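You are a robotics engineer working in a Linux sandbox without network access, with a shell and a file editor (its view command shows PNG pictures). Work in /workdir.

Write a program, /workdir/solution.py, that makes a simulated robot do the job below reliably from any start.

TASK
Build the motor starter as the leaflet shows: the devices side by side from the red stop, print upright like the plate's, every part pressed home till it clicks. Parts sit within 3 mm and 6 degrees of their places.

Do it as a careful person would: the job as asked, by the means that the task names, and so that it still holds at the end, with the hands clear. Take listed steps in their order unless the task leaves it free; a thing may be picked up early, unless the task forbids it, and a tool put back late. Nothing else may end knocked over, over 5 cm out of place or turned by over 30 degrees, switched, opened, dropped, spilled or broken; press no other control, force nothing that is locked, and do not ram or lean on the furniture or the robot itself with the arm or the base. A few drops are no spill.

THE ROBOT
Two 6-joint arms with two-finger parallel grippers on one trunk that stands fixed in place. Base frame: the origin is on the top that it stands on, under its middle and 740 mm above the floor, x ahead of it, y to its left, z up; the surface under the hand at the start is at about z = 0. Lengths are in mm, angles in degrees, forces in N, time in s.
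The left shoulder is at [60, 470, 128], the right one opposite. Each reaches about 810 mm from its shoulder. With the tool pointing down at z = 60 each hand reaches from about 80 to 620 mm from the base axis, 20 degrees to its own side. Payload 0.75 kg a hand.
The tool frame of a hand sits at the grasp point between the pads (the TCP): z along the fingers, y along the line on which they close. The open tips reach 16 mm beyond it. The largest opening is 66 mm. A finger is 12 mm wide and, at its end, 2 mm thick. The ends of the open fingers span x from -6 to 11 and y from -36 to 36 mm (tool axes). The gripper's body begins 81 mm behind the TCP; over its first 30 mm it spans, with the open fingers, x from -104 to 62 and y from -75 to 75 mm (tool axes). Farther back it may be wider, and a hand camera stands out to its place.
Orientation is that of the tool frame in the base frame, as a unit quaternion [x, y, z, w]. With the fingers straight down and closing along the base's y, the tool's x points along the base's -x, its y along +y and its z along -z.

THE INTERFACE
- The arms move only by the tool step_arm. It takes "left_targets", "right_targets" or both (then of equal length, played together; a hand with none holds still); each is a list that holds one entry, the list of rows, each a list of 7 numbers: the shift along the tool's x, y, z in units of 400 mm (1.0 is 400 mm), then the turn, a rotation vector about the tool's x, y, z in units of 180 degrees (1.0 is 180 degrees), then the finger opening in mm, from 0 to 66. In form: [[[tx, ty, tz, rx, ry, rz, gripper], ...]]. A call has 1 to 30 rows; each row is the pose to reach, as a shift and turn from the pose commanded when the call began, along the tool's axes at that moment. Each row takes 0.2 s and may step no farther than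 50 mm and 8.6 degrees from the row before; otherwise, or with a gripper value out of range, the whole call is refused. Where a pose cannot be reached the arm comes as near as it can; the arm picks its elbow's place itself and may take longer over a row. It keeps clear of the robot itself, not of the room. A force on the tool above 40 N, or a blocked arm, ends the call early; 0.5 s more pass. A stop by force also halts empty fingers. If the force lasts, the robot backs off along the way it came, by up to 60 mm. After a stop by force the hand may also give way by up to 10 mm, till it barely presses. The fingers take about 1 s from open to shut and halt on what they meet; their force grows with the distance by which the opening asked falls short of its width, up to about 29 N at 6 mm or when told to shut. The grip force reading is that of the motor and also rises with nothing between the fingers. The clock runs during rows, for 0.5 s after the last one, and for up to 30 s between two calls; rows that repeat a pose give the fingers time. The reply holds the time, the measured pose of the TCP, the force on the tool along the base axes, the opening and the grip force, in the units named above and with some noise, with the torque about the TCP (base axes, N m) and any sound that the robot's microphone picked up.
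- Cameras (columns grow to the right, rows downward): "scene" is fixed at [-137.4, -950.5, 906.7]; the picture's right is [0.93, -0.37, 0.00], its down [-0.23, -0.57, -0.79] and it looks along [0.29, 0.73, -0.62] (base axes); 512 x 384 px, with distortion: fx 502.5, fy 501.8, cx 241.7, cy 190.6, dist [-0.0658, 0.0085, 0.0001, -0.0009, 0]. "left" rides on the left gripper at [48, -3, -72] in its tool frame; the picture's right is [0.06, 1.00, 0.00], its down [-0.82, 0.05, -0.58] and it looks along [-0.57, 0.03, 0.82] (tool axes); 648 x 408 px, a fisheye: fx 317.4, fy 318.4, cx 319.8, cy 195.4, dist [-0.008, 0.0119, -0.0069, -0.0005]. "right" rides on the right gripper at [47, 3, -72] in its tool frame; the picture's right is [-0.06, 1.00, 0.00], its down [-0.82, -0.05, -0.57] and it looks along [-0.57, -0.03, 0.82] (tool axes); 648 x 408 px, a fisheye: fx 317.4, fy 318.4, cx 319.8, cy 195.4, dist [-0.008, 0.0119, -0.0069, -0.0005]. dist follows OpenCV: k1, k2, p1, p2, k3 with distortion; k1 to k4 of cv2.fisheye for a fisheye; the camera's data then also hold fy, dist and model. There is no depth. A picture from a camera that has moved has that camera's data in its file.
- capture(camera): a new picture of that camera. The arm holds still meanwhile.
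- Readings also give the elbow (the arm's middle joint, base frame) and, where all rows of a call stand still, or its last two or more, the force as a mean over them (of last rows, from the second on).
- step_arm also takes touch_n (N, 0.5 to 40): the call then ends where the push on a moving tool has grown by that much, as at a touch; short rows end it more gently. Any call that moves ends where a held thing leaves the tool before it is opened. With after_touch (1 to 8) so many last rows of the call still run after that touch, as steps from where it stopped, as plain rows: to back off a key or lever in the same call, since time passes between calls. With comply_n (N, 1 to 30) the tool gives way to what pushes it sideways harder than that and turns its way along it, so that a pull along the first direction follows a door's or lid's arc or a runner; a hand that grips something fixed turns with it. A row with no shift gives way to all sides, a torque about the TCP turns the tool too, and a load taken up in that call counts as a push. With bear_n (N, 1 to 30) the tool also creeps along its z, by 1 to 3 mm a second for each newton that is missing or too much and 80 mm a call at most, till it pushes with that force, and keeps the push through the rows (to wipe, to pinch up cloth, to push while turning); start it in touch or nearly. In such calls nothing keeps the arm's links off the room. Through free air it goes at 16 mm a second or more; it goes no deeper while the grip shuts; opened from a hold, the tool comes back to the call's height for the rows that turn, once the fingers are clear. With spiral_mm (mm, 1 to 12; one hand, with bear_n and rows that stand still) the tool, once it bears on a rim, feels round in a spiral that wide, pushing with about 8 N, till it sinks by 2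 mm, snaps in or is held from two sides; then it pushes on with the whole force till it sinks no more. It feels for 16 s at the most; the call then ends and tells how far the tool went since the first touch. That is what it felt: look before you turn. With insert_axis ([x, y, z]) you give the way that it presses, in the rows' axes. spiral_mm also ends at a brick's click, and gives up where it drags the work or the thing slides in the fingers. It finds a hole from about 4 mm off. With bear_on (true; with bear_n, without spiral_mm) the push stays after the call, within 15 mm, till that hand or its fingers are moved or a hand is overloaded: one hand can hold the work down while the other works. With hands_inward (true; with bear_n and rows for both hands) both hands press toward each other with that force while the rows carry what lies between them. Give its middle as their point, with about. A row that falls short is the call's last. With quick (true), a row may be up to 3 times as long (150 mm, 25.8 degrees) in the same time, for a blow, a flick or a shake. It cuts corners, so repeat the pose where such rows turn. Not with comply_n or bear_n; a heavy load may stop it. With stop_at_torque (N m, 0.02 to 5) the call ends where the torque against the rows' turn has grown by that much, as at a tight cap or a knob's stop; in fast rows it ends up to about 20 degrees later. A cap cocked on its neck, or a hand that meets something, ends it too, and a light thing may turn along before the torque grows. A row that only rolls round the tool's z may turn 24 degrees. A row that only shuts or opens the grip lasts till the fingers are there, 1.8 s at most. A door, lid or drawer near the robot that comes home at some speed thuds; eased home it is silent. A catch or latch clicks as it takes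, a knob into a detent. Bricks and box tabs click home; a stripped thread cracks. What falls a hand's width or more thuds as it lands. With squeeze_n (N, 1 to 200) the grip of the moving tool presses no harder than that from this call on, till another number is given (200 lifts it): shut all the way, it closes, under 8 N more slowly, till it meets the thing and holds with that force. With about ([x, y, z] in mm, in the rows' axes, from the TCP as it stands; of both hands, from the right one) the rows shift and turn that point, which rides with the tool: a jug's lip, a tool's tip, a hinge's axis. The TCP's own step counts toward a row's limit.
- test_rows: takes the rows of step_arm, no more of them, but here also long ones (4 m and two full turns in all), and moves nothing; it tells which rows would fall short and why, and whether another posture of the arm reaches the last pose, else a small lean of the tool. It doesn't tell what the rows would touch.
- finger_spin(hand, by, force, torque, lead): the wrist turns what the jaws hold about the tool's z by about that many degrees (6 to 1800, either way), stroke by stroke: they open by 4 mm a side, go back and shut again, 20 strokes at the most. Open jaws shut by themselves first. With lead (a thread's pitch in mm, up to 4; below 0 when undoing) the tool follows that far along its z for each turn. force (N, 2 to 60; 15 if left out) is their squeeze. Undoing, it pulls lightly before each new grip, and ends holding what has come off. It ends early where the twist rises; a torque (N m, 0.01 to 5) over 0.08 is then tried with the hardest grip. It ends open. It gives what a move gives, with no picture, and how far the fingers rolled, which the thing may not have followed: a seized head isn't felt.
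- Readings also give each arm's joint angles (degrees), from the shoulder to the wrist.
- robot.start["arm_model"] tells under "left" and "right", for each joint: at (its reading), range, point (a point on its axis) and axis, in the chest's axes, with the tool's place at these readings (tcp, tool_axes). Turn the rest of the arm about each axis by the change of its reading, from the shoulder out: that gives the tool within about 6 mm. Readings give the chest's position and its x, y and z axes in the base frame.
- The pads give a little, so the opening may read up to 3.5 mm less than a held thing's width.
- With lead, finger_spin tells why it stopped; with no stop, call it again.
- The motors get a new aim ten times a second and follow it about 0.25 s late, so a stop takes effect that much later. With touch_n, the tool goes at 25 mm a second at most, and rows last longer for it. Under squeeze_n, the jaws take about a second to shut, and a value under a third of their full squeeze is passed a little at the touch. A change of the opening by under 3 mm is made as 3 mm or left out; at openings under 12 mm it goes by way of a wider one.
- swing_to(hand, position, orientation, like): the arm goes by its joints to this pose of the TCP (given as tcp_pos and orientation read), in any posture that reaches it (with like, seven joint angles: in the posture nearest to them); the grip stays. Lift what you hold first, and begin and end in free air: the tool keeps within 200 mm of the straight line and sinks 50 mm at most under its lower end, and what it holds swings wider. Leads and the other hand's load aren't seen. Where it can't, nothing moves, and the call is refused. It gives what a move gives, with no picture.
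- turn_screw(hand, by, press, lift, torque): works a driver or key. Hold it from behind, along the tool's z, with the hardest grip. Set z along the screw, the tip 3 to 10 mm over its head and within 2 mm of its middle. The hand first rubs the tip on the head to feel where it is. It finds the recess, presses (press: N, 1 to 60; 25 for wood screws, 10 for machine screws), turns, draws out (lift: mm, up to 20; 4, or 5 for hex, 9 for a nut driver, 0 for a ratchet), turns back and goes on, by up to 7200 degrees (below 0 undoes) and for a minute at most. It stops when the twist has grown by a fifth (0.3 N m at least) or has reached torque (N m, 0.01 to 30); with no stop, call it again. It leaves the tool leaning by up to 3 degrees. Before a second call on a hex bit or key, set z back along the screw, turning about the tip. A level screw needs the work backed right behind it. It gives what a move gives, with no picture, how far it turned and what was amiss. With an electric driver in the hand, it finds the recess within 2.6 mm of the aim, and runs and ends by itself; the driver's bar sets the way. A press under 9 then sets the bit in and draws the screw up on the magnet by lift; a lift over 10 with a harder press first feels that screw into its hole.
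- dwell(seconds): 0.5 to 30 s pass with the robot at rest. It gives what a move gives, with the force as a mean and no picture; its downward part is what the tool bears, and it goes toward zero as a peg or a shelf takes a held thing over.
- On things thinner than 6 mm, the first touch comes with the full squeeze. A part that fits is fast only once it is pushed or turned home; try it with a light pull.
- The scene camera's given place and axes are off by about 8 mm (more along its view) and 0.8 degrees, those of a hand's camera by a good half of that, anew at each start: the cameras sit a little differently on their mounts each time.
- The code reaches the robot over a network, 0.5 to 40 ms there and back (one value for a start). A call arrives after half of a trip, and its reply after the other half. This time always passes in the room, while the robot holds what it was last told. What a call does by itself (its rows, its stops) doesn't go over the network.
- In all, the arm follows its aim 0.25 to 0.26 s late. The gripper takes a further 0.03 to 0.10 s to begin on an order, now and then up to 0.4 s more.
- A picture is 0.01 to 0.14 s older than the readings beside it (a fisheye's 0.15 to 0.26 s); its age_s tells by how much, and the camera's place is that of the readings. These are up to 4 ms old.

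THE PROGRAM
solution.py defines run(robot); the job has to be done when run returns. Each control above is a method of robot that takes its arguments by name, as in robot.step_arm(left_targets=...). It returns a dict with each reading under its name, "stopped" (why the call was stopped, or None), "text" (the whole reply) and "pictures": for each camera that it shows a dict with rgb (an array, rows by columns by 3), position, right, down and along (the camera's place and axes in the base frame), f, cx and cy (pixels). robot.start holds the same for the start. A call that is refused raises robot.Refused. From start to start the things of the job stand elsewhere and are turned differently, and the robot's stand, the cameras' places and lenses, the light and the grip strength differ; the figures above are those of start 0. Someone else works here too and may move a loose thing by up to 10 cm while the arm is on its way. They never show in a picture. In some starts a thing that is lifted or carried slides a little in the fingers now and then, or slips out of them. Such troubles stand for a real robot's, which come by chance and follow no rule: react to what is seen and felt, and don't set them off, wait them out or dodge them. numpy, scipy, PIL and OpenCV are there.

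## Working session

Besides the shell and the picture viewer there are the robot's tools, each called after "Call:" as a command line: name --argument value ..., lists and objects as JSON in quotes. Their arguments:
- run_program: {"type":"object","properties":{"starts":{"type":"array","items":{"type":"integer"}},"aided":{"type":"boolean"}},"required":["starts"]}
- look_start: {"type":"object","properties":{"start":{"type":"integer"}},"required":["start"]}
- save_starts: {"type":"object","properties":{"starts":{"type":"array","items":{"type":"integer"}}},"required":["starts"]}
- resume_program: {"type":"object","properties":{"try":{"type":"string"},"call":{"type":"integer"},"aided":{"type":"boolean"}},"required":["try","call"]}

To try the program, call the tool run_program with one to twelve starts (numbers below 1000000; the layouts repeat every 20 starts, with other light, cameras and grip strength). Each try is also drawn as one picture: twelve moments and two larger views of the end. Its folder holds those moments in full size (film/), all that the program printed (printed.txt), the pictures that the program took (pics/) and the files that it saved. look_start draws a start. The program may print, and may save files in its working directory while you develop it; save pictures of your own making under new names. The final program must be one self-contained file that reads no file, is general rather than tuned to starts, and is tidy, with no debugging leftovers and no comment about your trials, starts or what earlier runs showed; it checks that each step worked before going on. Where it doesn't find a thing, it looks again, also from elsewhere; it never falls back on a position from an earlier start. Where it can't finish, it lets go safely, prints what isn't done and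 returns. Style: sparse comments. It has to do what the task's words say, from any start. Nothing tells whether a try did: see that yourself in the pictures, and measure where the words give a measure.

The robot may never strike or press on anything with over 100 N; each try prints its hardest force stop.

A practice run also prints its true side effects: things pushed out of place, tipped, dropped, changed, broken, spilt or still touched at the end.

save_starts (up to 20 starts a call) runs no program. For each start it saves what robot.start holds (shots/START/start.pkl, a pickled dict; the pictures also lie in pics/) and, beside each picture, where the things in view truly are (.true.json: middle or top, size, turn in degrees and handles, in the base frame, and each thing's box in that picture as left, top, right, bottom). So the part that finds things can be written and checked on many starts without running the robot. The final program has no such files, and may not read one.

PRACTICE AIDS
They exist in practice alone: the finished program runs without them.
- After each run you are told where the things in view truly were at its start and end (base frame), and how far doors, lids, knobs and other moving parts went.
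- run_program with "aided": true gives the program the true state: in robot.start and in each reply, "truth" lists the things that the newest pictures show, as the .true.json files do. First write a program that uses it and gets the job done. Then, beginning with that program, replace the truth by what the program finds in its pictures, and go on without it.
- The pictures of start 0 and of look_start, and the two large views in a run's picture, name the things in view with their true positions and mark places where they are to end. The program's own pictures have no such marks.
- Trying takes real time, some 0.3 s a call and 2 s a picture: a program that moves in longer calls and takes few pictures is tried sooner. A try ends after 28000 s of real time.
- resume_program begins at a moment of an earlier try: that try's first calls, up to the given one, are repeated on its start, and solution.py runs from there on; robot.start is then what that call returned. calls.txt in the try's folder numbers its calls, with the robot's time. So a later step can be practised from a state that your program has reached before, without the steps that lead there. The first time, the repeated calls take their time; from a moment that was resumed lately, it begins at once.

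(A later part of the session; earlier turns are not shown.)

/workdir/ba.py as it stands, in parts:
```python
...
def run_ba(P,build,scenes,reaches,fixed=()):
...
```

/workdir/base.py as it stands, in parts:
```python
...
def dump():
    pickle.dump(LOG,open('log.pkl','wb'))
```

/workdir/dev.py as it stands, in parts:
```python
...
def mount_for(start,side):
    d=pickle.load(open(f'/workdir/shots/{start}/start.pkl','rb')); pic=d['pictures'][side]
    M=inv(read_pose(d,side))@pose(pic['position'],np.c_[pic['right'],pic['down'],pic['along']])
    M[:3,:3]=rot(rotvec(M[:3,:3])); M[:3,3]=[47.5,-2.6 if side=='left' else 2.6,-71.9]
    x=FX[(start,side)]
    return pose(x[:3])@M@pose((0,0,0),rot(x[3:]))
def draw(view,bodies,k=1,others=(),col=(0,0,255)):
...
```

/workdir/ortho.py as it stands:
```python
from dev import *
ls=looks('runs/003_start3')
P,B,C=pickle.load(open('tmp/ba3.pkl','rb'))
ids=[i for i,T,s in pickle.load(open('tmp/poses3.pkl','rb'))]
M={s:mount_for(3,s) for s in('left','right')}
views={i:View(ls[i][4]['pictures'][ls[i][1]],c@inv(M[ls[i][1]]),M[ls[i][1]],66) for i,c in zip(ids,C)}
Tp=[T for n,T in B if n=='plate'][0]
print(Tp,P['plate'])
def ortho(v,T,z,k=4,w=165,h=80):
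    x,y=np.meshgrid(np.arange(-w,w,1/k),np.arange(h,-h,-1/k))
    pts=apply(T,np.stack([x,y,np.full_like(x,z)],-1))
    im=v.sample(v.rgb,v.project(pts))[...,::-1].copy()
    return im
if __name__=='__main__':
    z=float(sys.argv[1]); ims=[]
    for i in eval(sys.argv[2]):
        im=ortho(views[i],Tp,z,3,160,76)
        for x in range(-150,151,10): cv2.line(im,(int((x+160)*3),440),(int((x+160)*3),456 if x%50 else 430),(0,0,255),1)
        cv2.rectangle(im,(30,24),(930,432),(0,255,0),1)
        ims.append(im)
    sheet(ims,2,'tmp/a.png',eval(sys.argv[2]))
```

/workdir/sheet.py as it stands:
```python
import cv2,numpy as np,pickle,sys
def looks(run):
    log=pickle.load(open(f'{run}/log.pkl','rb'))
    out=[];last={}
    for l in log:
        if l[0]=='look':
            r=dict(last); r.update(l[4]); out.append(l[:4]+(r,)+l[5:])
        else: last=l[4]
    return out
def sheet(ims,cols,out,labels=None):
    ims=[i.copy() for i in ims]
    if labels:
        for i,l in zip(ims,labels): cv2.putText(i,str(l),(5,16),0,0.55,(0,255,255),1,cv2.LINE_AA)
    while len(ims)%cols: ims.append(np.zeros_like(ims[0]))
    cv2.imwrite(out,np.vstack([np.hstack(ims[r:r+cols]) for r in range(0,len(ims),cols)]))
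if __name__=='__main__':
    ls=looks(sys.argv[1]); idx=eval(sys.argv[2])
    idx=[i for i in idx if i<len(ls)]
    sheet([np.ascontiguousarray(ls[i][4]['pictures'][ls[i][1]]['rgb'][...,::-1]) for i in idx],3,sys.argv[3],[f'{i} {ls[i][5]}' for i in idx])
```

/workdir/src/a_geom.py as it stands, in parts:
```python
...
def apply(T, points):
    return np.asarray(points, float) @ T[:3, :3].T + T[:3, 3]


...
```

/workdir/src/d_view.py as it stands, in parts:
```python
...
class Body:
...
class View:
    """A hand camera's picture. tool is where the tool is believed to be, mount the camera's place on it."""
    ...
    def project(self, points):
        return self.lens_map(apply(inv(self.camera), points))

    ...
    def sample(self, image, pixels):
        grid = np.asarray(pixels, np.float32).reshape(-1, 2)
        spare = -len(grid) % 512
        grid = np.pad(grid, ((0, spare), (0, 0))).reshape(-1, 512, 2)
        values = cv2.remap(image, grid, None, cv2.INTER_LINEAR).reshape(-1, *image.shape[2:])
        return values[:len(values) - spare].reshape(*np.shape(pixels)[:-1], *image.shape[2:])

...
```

View /workdir/tmp/a.png

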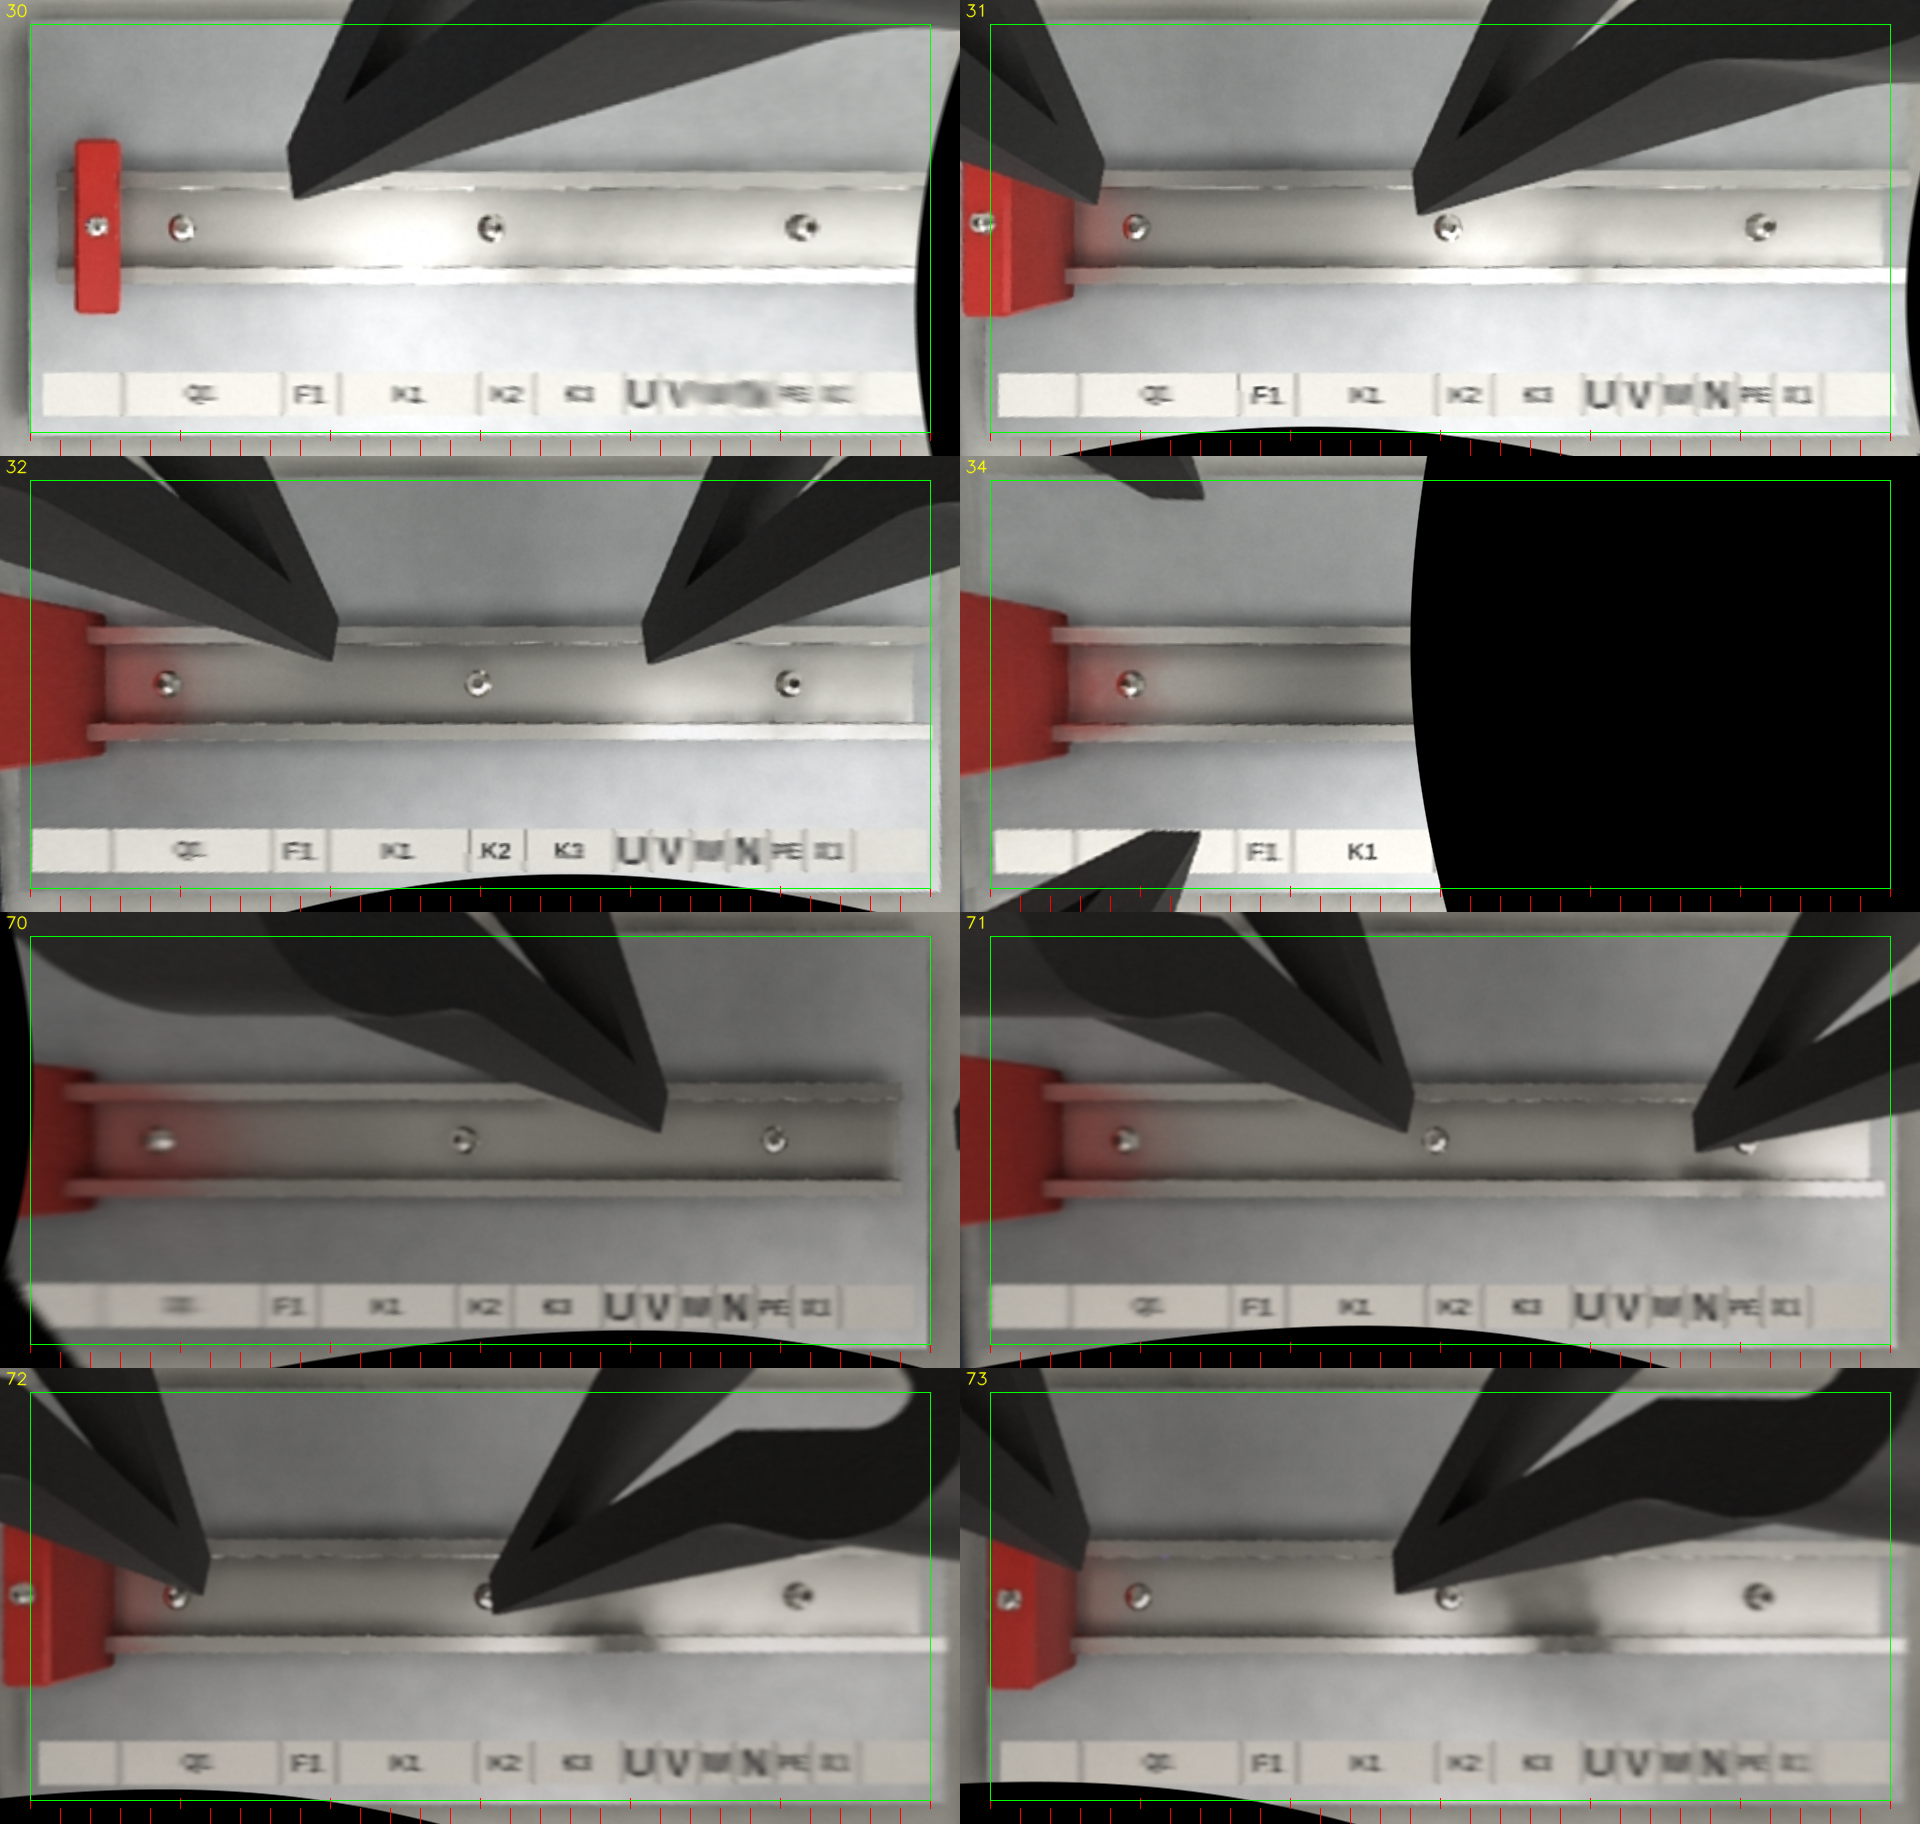

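```bash
cd /workdir && cat > o2.py <<'EOF'
from ortho import *
from scipy.signal import find_peaks
for z in (10,11,12,13):
  print('z',z)
  for i in (30,31,32,70,71,72,73):
    v=views[i]; x=np.arange(-155,155,.1)
    pr=0
    for y in (-49,-48.5,-59.5,-60):
        pts=apply(Tp,np.c_[x,np.full_like(x,y),np.full_like(x,z)]); pr=pr+v.sample(v.tones,v.project(pts)).mean(1)
    d=cv2.GaussianBlur(pr[None],(0,0),30)[0]-cv2.GaussianBlur(pr[None],(0,0),6)[0]
    k,_=find_peaks(d,height=6,distance=80)
    print(i,x[k].round(1))
EOF
python3 o2.py; python3 ortho.py 12 "[30,31,32,34,70,71,72,73]"
```

```text
[[  0.   1.   0. 270.]
 [ -1.   0.  -0. -25.]
 [ -0.   0.   1.   0.]
 [  0.   0.   0.   1.]] {'w': 300, 'l': 136, 'h': 11.017281393507043, 'rw': 278.72497273970424, 'rl': 34.9763771577832, 'rt': 18.97816596611964, 'fl': 4.902828336214577, 'sx': -127.66898222399635, 'sw': 11.68079141547092, 'sl': 45.701349174334936, 'st': 48.2024241088906, 'pw': 290.6597111908154, 'pl': 14.269723877092531, 'py': -54.331422331425514, 's0': -99.61590597614206, 's1': -0.6228822146647313, 's2': 99.9146655948325, 'sr': 3.1417286224076717, 'sz': 12.58697597009183}
z 10
30 [-151.3 -119.1  -66.2  -47.8   -1.9   16.6   46.2   57.9   72.2   81.6   95.6  109.2  123.4  145.7]
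31 [-147.4 -119.6  -67.   -48.1   -2.    16.5   46.3   57.9   71.7   83.2   97.   108.6  124.7]
32 [-148.9 -121.   -68.3  -49.9   -3.5   14.8   44.2   55.9   69.6   81.2   94.9  106.6  122.7  152.9]
70 [-123.2  -70.2  -52.    -6.4   11.9   41.4   53.1   66.7   78.4   92.   103.6  119.6  149.8]
71 [-149.5 -121.3  -68.6  -50.2   -4.2   14.1   43.7   55.5   69.1   80.7   94.3  106.   121.9  152.1]
72 [-147.3 -119.4  -66.4  -47.9   -1.9   16.4   46.    57.7   71.3   82.7   96.3  107.9  123.8]
73 [-151.4 -119.3  -66.4  -47.9   -2.    16.3   45.8   57.5   71.1   82.6   96.1  107.7  122.6]
z 11
30 [-151.1 -119.1  -66.5  -48.2   -2.5   15.8   45.5   57.    71.1   80.7   94.6  107.9  122.1  144.3]
31 [-146.8 -119.1  -66.9  -48.2   -2.4   16.    45.7   57.1   70.9   82.3   96.   107.5  123.5]
32 [-147.8 -120.1  -67.7  -49.5   -3.4   14.8   44.    55.5   69.2   80.7   94.4  105.9  121.9  151.8]
70 [-151.9 -143.6 -121.8  -69.   -51.    -5.7   12.5   41.9   53.4   66.9   78.5   92.1  103.6  119.5  149.5]
71 [-148.4 -120.3  -67.9  -49.6   -4.    14.2   43.7   55.2   68.8   80.3   93.9  105.5  121.3  151.3]
72 [-146.7 -118.9  -66.3  -47.9   -2.2   16.    45.4   57.    70.4   81.9   95.4  106.9  122.7]
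73 [-150.9 -119.   -66.4  -48.1   -2.4   15.8   45.3   56.8   70.3   81.7   95.2  106.6  121.5]
z 12
30 [-151.  -119.1  -66.9  -48.6   -3.1   15.1   44.8   56.    70.    79.8   93.6  106.7  120.8  142.9]
31 [-146.1 -118.7  -66.8  -48.2   -2.7   15.5   45.1   56.3   70.    81.4   95.   106.4  122.3]
32 [-146.7 -119.2  -67.2  -49.    -3.3   14.8   43.8   55.2   68.8   80.2   93.8  105.3  121.2  150.9]
70 [-150.  -142.  -120.4  -68.   -50.    -5.    13.1   42.4   53.6   67.2   78.7   92.2  103.6  119.5  149.2]
71 [-147.1 -119.3  -67.2  -49.1   -3.8   14.3   43.7   55.    68.6   80.    93.5  105.   120.7  150.5]
72 [-146.  -118.5  -66.1  -48.    -2.5   15.6   44.9   56.3   69.6   81.    94.5  105.9  121.6  151.7]
73 [-150.4 -118.6  -66.4  -48.2   -2.8   15.3   44.7   56.    69.4   80.8   94.3  105.6  120.4]
z 13
30 [-150.8 -119.1  -67.2  -48.9   -3.7   14.4   44.2   54.9   68.7   79.    92.5  105.4  119.6  141.5]
31 [-145.4 -118.2  -66.7  -48.2   -3.    15.    44.6   55.6   69.1   80.5   93.9  105.4  121.1  152.9]
32 [-145.7 -118.3  -66.8  -48.6   -3.2   14.8   43.6   55.    68.3   79.8   93.2  104.7  120.4  149.9]
70 [-148.  -118.9  -66.9  -49.    -4.2   13.7   42.9   53.8   67.4   78.9   92.2  103.6  119.4  148.9]
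71 [-146.  -118.3  -66.6  -48.7  -22.2   -3.7   14.5   43.8   54.7   68.3   79.7   93.   104.6  120.1  149.7]
72 [-145.4 -118.   -66.1  -48.    -2.8   15.2   44.5   55.5   68.7   80.2   93.5  104.9  120.5  150. ]
73 [-149.9 -118.3  -66.5  -48.3   -3.2   14.8   44.3   55.3   68.5   80.    93.3  104.6  119.3  149.7]
[[  0.   1.   0. 270.]
 [ -1.   0.  -0. -25.]
 [ -0.   0.   1.   0.]
 [  0.   0.   0.   1.]] {'w': 300, 'l': 136, 'h': 11.017281393507043, 'rw': 278.72497273970424, 'rl': 34.9763771577832, 'rt': 18.97816596611964, 'fl': 4.902828336214577, 'sx': -127.66898222399635, 'sw': 11.68079141547092, 'sl': 45.701349174334936, 'st': 48.2024241088906, 'pw': 290.6597111908154, 'pl': 14.269723877092531, 'py': -54.331422331425514, 's0': -99.61590597614206, 's1': -0.6228822146647313, 's2': 99.9146655948325, 'sr': 3.1417286224076717, 'sz': 12.58697597009183}
```

View /workdir/tmp/a.png

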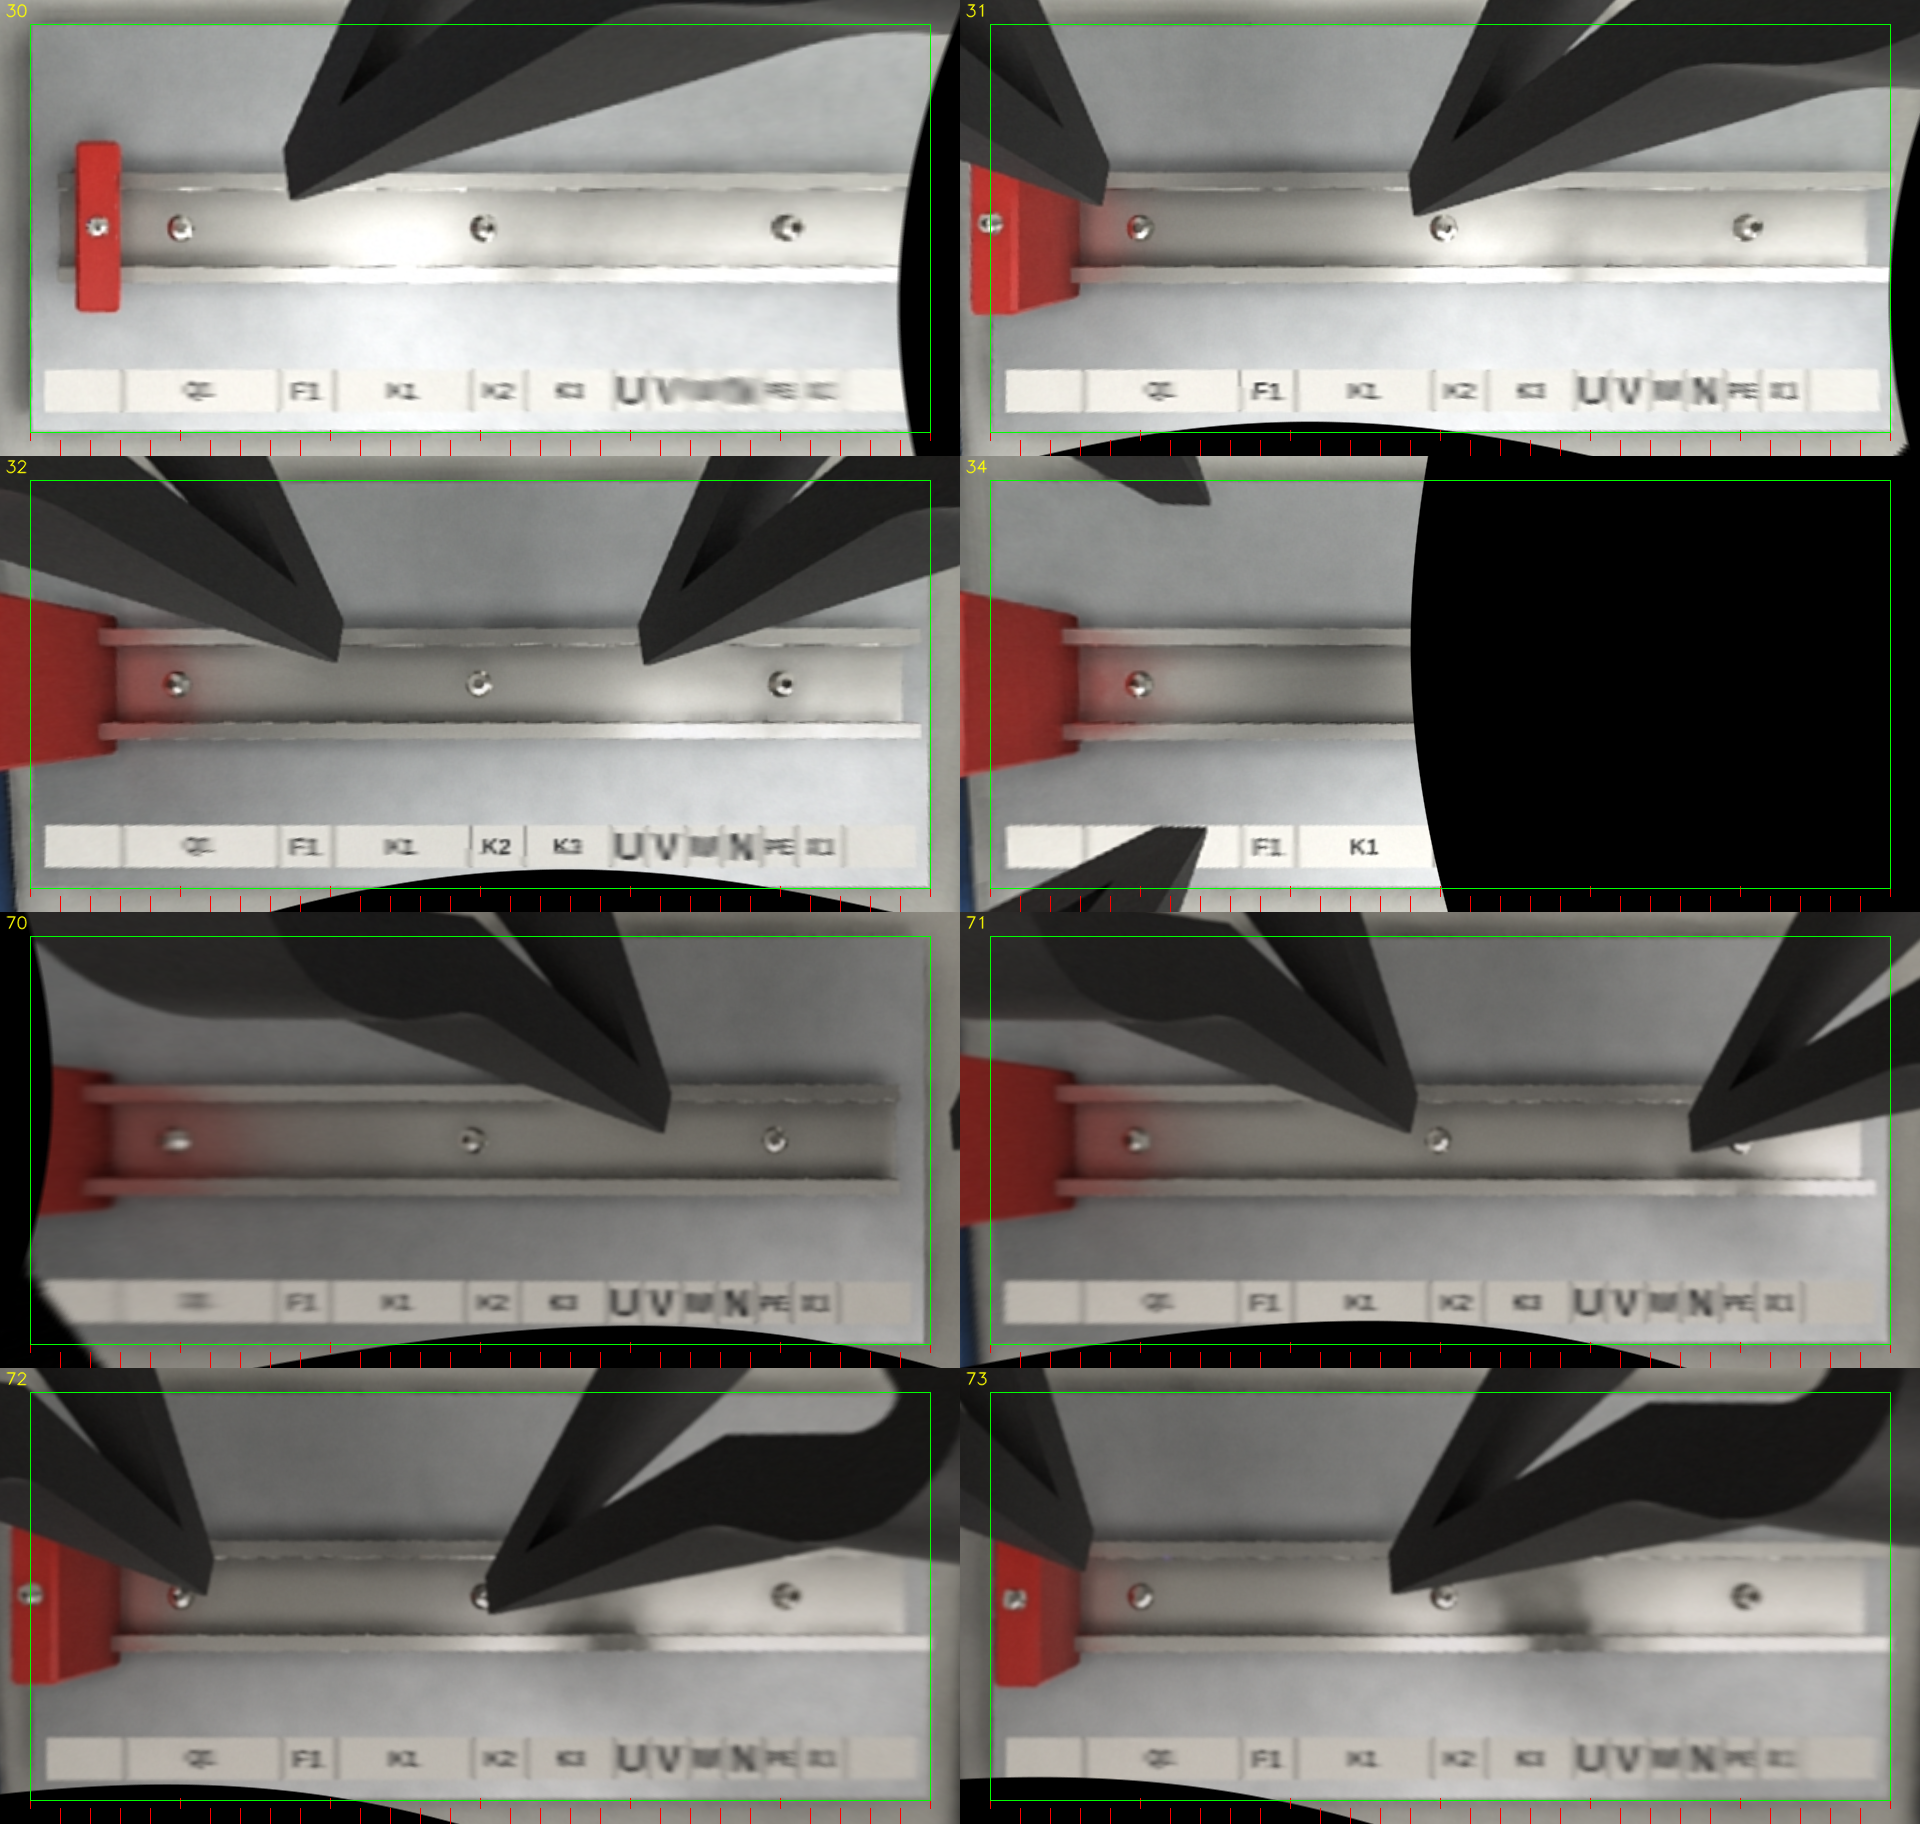

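```bash
cd /workdir && cat > ba2.py <<'EOF'
from ba import *
ls=looks('runs/003_start3')
P,B,C=pickle.load(open('tmp/ba3.pkl','rb'))
ids=[i for i,T,s in pickle.load(open('tmp/poses3.pkl','rb'))]
M={s:mount_for(3,s) for s in('left','right')}
views=[View(ls[i][4]['pictures'][ls[i][1]],c@inv(M[ls[i][1]]),M[ls[i][1]],66) for i,c in zip(ids,C)]
for v in views[36:]: v.clear=np.minimum(v.clear,np.roll(v.clear,-12,0))
bodies=[Body(None,T,n) for n,T in B]
P['plate'].update(h=12,rt=19.5,sz=13.5,pw=290,pl=14,py=-54,rw=280,s0=-100,s1=0,s2=100,sx=-126.5,sw=12,sl=46,st=48)
for n,(a,b) in dict(holder=(14.3,32.4),contactor=(33.2,38.2),socket=(24.3,31.2),stop=(10.6,30.3)).items(): P[n].update(t=2.,pw=a-2,pl=b-2)
for n in('breaker','timer'): P[n]['sr']=2.7
P['aux']['sr']=2.2; P['socket']['foot']=6
P['breaker'].update(pw=50,pl=12,py=15)
fixed=[('board','w'),('board','l'),('board','h'),('plate','w'),('plate','l'),('plate','h'),('breaker','sr'),('timer','sr'),('aux','sr')]+[(n,'t') for n in('holder','contactor','socket','stop')]
run_ba(P,build,[(bodies,views)],(6,5,4,4,3,3,3),fixed=fixed)
pickle.dump((P,[(b.name,b.T) for b in bodies],[v.camera for v in views]),open('tmp/ba3b.pkl','wb'))
def crop(i,x0,y0): return draw(views[i],bodies,3)[y0*3:y0*3+648,x0*3:x0*3+648]
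sheet([crop(30,170,0),crop(34,220,120),crop(32,430,30),crop(70,200,0),crop(1,200,30),crop(2,200,30),crop(0,200,30),crop(57,190,0),crop(28,210,60)],3,'tmp/a.png')
EOF
time python3 ba2.py
```

```text
6 43479 support 0.742449451703801 rms 0.6479061240927321
5 42865 support 0.7184186215932988 rms 0.6277827535143219
4 42785 support 0.6812131034652753 rms 0.6025568542519398
4 42988 support 0.6843616673825527 rms 0.5990559887022845
3 42940 support 0.6204907279609638 rms 0.555547184887152
3 42744 support 0.6214354557838024 rms 0.5531213800196154
3 42719 support 0.6218876911296582 rms 0.5529480559133021
breaker {'w': 51.98, 'l': 80.6, 'notch': 39.24, 'foot': 5.95, 'body': 41.12, 'nl': 44.66, 'top': 63.99, 'lw': 47.89, 'll': 7.74, 'ly': -7.97, 'lt': 71.12, 'pl': 12.56, 'py': 15.93, 'pw': 51.93, 'sx': 17.91, 'sy': 32.09, 'sr': 2.7}
holder {'w': 17.55, 'l': 79.98, 'notch': 39.99, 'foot': 6.13, 'body': 41.68, 'nl': 44.98, 'top': 64.05, 'pw': 13.44, 'pl': 31.67, 't': 2.0, 'rim': 68.84, 'sy': 31.88, 'sr': 2.26}
contactor {'w': 44.65, 'l': 79.73, 'notch': 37.22, 'foot': 6.61, 'body': 42.03, 'nl': 45.21, 'top': 63.88, 'pw': 32.38, 'pl': 39.1, 't': 2.0, 'rim': 67.1, 'sx': 15.34, 'sy': 31.63, 'sr': 2.93}
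timer {'w': 17.65, 'l': 79.71, 'notch': 39.89, 'foot': 6.11, 'body': 41.22, 'nl': 44.75, 'top': 63.71, 'dy': -6.07, 'dr': 6.59, 'pw': 15.28, 'pl': 11.27, 'py': 15.28, 'sy': 31.67, 'sr': 2.7}
socket {'w': 27.51, 'l': 57.68, 'notch': 39.14, 'foot': 6.2, 'body': 31.77, 'pw': 23.1, 'pl': 30.39, 't': 2.0, 'rim': 36.02, 'sx': 8.12, 'sy': 23.91, 'sr': 2.43}
terminal {'w': 11.69, 'l': 49.53, 'notch': 39.28, 'foot': 6.79, 'body': 29.82, 'nl': 37.59, 'top': 46.25, 'sy': 11.11, 'sr': 3.81}
stop {'w': 13.89, 'l': 45.94, 'notch': 38.19, 'foot': 6.66, 'body': 31.95, 'pw': 9.41, 'pl': 29.37, 't': 2.0, 'rim': 36.97}
carrier {'w': 11.7, 'l': 29.38, 'h': 20.84}
aux {'w': 29.73, 'l': 36.0, 'h': 22.98, 'pw': 7.81, 'sx': 6.81, 'sy': 11.88, 'sr': 2.2}
relay {'w': 20.83, 'l': 27.98, 'h': 33.17, 'pw': 7.5, 'pl': 9.48}
marker {'w': 7.19, 'l': 27.49, 'h': 21.78, 'pw': 6.95, 'pl': 28.38}
board {'w': 240, 'l': 280, 'h': 8, 'pw': 121.18, 'pl': 11.79, 'py': -130.6}
plate {'w': 300, 'l': 136, 'h': 12, 'rw': 278.08, 'rl': 35.01, 'rt': 19.6, 'fl': 4.91, 'sx': -126.36, 'sw': 11.25, 'sl': 45.49, 'st': 47.39, 'pw': 290.99, 'pl': 14.25, 'py': -54.27, 's0': -99.86, 's1': -0.71, 's2': 99.6, 'sr': 3.18, 'sz': 13.07}
real	0m13.404s
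user	0m13.177s
sys	0m0.400s
```

View /workdir/tmp/a.png

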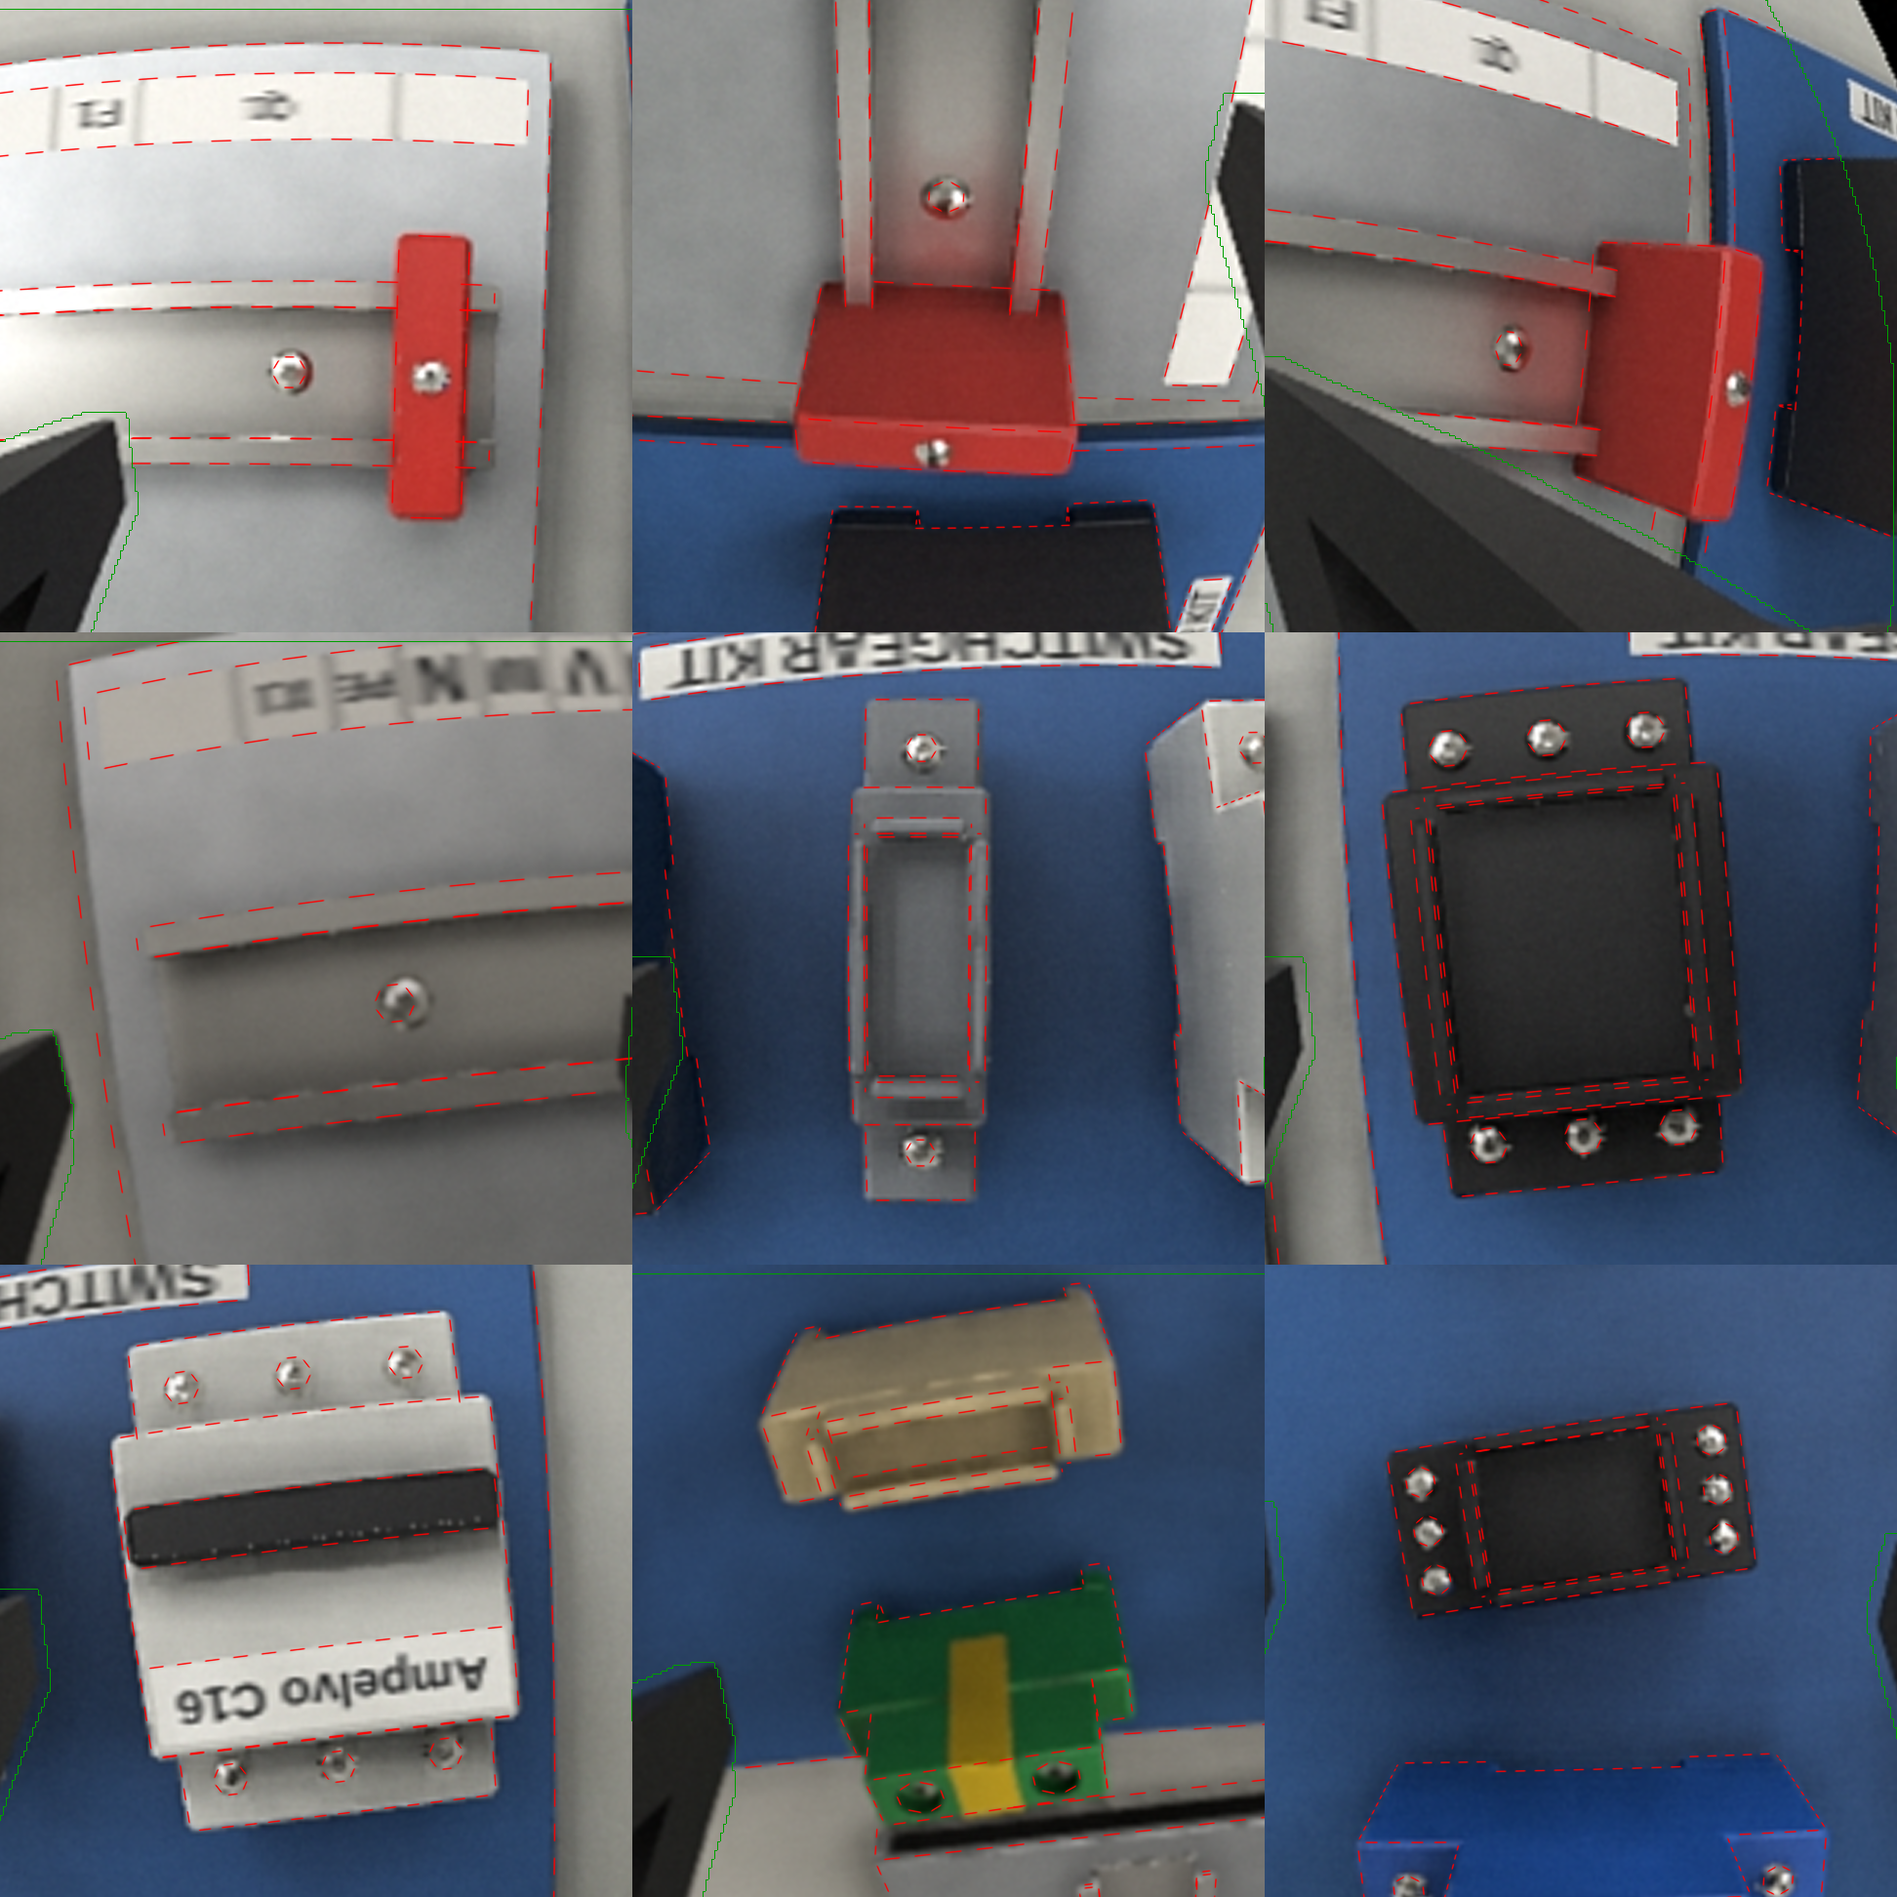

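```bash
cd /workdir && cat > am.py <<'EOF'
from dev import *
ls=looks('runs/003_start3')
P,B,C=pickle.load(open('tmp/ba3b.pkl','rb'))
ids=[i for i,T,s in pickle.load(open('tmp/poses3.pkl','rb'))]
st=pickle.load(open('shots/3/start.pkl','rb'))
AM=st['arm_model']
if __name__=='__main__': print(AM)
EOF
python3 am.py; python3 -c "
import pickle
for i in (0,8):
  st=pickle.load(open('/workdir/shots/%d/start.pkl'%i,'rb'));print(st['arm_model']['left'],st['left_tcp_pos'],st['left_joint angles'],st['chest position'])"
```

```text
{'left': {'at': [49.02, -1.54, 0.0, 79.76, -0.01, 102.85, 48.93], 'range': [[-175.0, 175.0], [-104.0, 70.0], [0.0, 0.0], [2.0, 178.0], [-175.0, 175.0], [-105.0, 126.0], [-175.0, 175.0]], 'point': [[60.0, 470.0, -48.0], [60.0, 470.0, 0.0], [60.0, 470.0, 0.0], [93.7, 431.2, 301.5], [222.1, 283.4, 342.4], [286.3, 209.5, 362.8], [285.1, 210.9, 258.1]], 'axis': [[0.0, 0.0, -1.0], [0.7549, 0.6558, 0.0], [0.0, 0.0, 0.0], [0.7549, 0.6558, 0.0], [-0.642, 0.739, -0.2042], [0.7549, 0.6559, 0.0002], [0.0121, -0.0142, 0.9998]], 'slides': [False, False, False, False, False, False, False], 'tcp': [284.0, 212.3, 163.1], 'tool_axes': [[-0.9999, 0.0006, 0.0113], [0.0008, 0.9999, 0.0142], [-0.0113, 0.0142, -0.9998]]}, 'right': {'at': [56.22, 40.55, 0.0, 30.65, 0.01, 110.01, 55.69], 'range': [[-175.0, 175.0], [-104.0, 70.0], [0.0, 0.0], [2.0, 178.0], [-175.0, 175.0], [-105.0, 126.0], [-175.0, 175.0]], 'point': [[60.0, -470.0, -48.0], [60.0, -470.0, 0.0], [60.0, -470.0, 0.0], [193.6, -270.3, 189.3], [298.9, -112.9, 253.7], [351.5, -34.2, 285.9], [350.2, -36.0, 181.2]], 'axis': [[0.0, 0.0, 1.0], [-0.8312, 0.5559, 0.0], [0.0, 0.0, 0.0], [-0.8312, 0.5559, 0.0], [0.5263, 0.7869, 0.3221], [-0.8313, 0.5559, 0.0002], [-0.012, -0.0176, -0.9998]], 'slides': [False, False, False, False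, False, False, False], 'tcp': [349.2, -37.7, 86.2], 'tool_axes': [[-0.9999, -0.0085, 0.0113], [-0.0087, 0.9998, -0.0175], [-0.0112, -0.0176, -0.9998]]}}
{'at': [49.35, 2.39, 0.0, 77.95, 0.01, 100.89, 49.17], 'range': [[-175.0, 175.0], [-104.0, 70.0], [0.0, 0.0], [2.0, 178.0], [-175.0, 175.0], [-105.0, 126.0], [-175.0, 175.0]], 'point': [[60.0, 470.0, -48.0], [60.0, 470.0, 0.0], [60.0, 470.0, 0.0], [106.9, 415.4, 297.3], [235.3, 265.8, 330.9], [299.6, 191.0, 347.7], [298.1, 192.7, 243.0]], 'axis': [[0.0, 0.0, -1.0], [0.7587, 0.6515, 0.0], [0.0, 0.0, 0.0], [0.7587, 0.6515, 0.0], [-0.6422, 0.7479, -0.168], [0.7587, 0.6515, -0.0002], [0.014, -0.0161, 0.9998]], 'slides': [False, False, False, False, False, False, False], 'tcp': [296.8, 194.2, 148.0], 'tool_axes': [[-0.9999, 0.0022, 0.0133], [0.0024, 0.9999, 0.0161], [-0.0132, 0.0161, -0.9998]]} [296.9, 194.2, 276.0] [49.3, 2.4, 0.0, 77.9, 0.0, 100.9, 49.2] [-0.0, -0.0, 128.0]
{'at': [37.63, -4.11, 0.0, 84.28, 0.03, 100.93, 37.45], 'range': [[-175.0, 175.0], [-104.0, 70.0], [0.0, 0.0], [2.0, 178.0], [-175.0, 175.0], [-105.0, 126.0], [-175.0, 175.0]], 'point': [[60.0, 470.0, -48.0], [60.0, 470.0, 0.0], [60.0, 470.0, 0.0], [90.0, 446.9, 303.5], [246.1, 326.6, 337.7], [324.1, 266.4, 354.8], [322.5, 267.6, 250.1]], 'axis': [[0.0, 0.0, -1.0], [0.6106, 0.792, 0.0], [0.0, 0.0, 0.0], [0.6106, 0.792, 0.0], [-0.7803, 0.6016, -0.1708], [0.6106, 0.7919, -0.0004], [0.0154, -0.0114, 0.9998]], 'slides': [False, False, False, False, False, False, False], 'tcp': [321.1, 268.7, 155.1], 'tool_axes': [[-0.9999, 0.0023, 0.0147], [0.0025, 0.9999, 0.0113], [-0.0146, 0.0113, -0.9998]]} [321.1, 268.8, 282.9] [37.6, -4.1, 0.0, 84.3, 0.0, 100.9, 37.5] [-0.1, 0.0, 128.1]
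```

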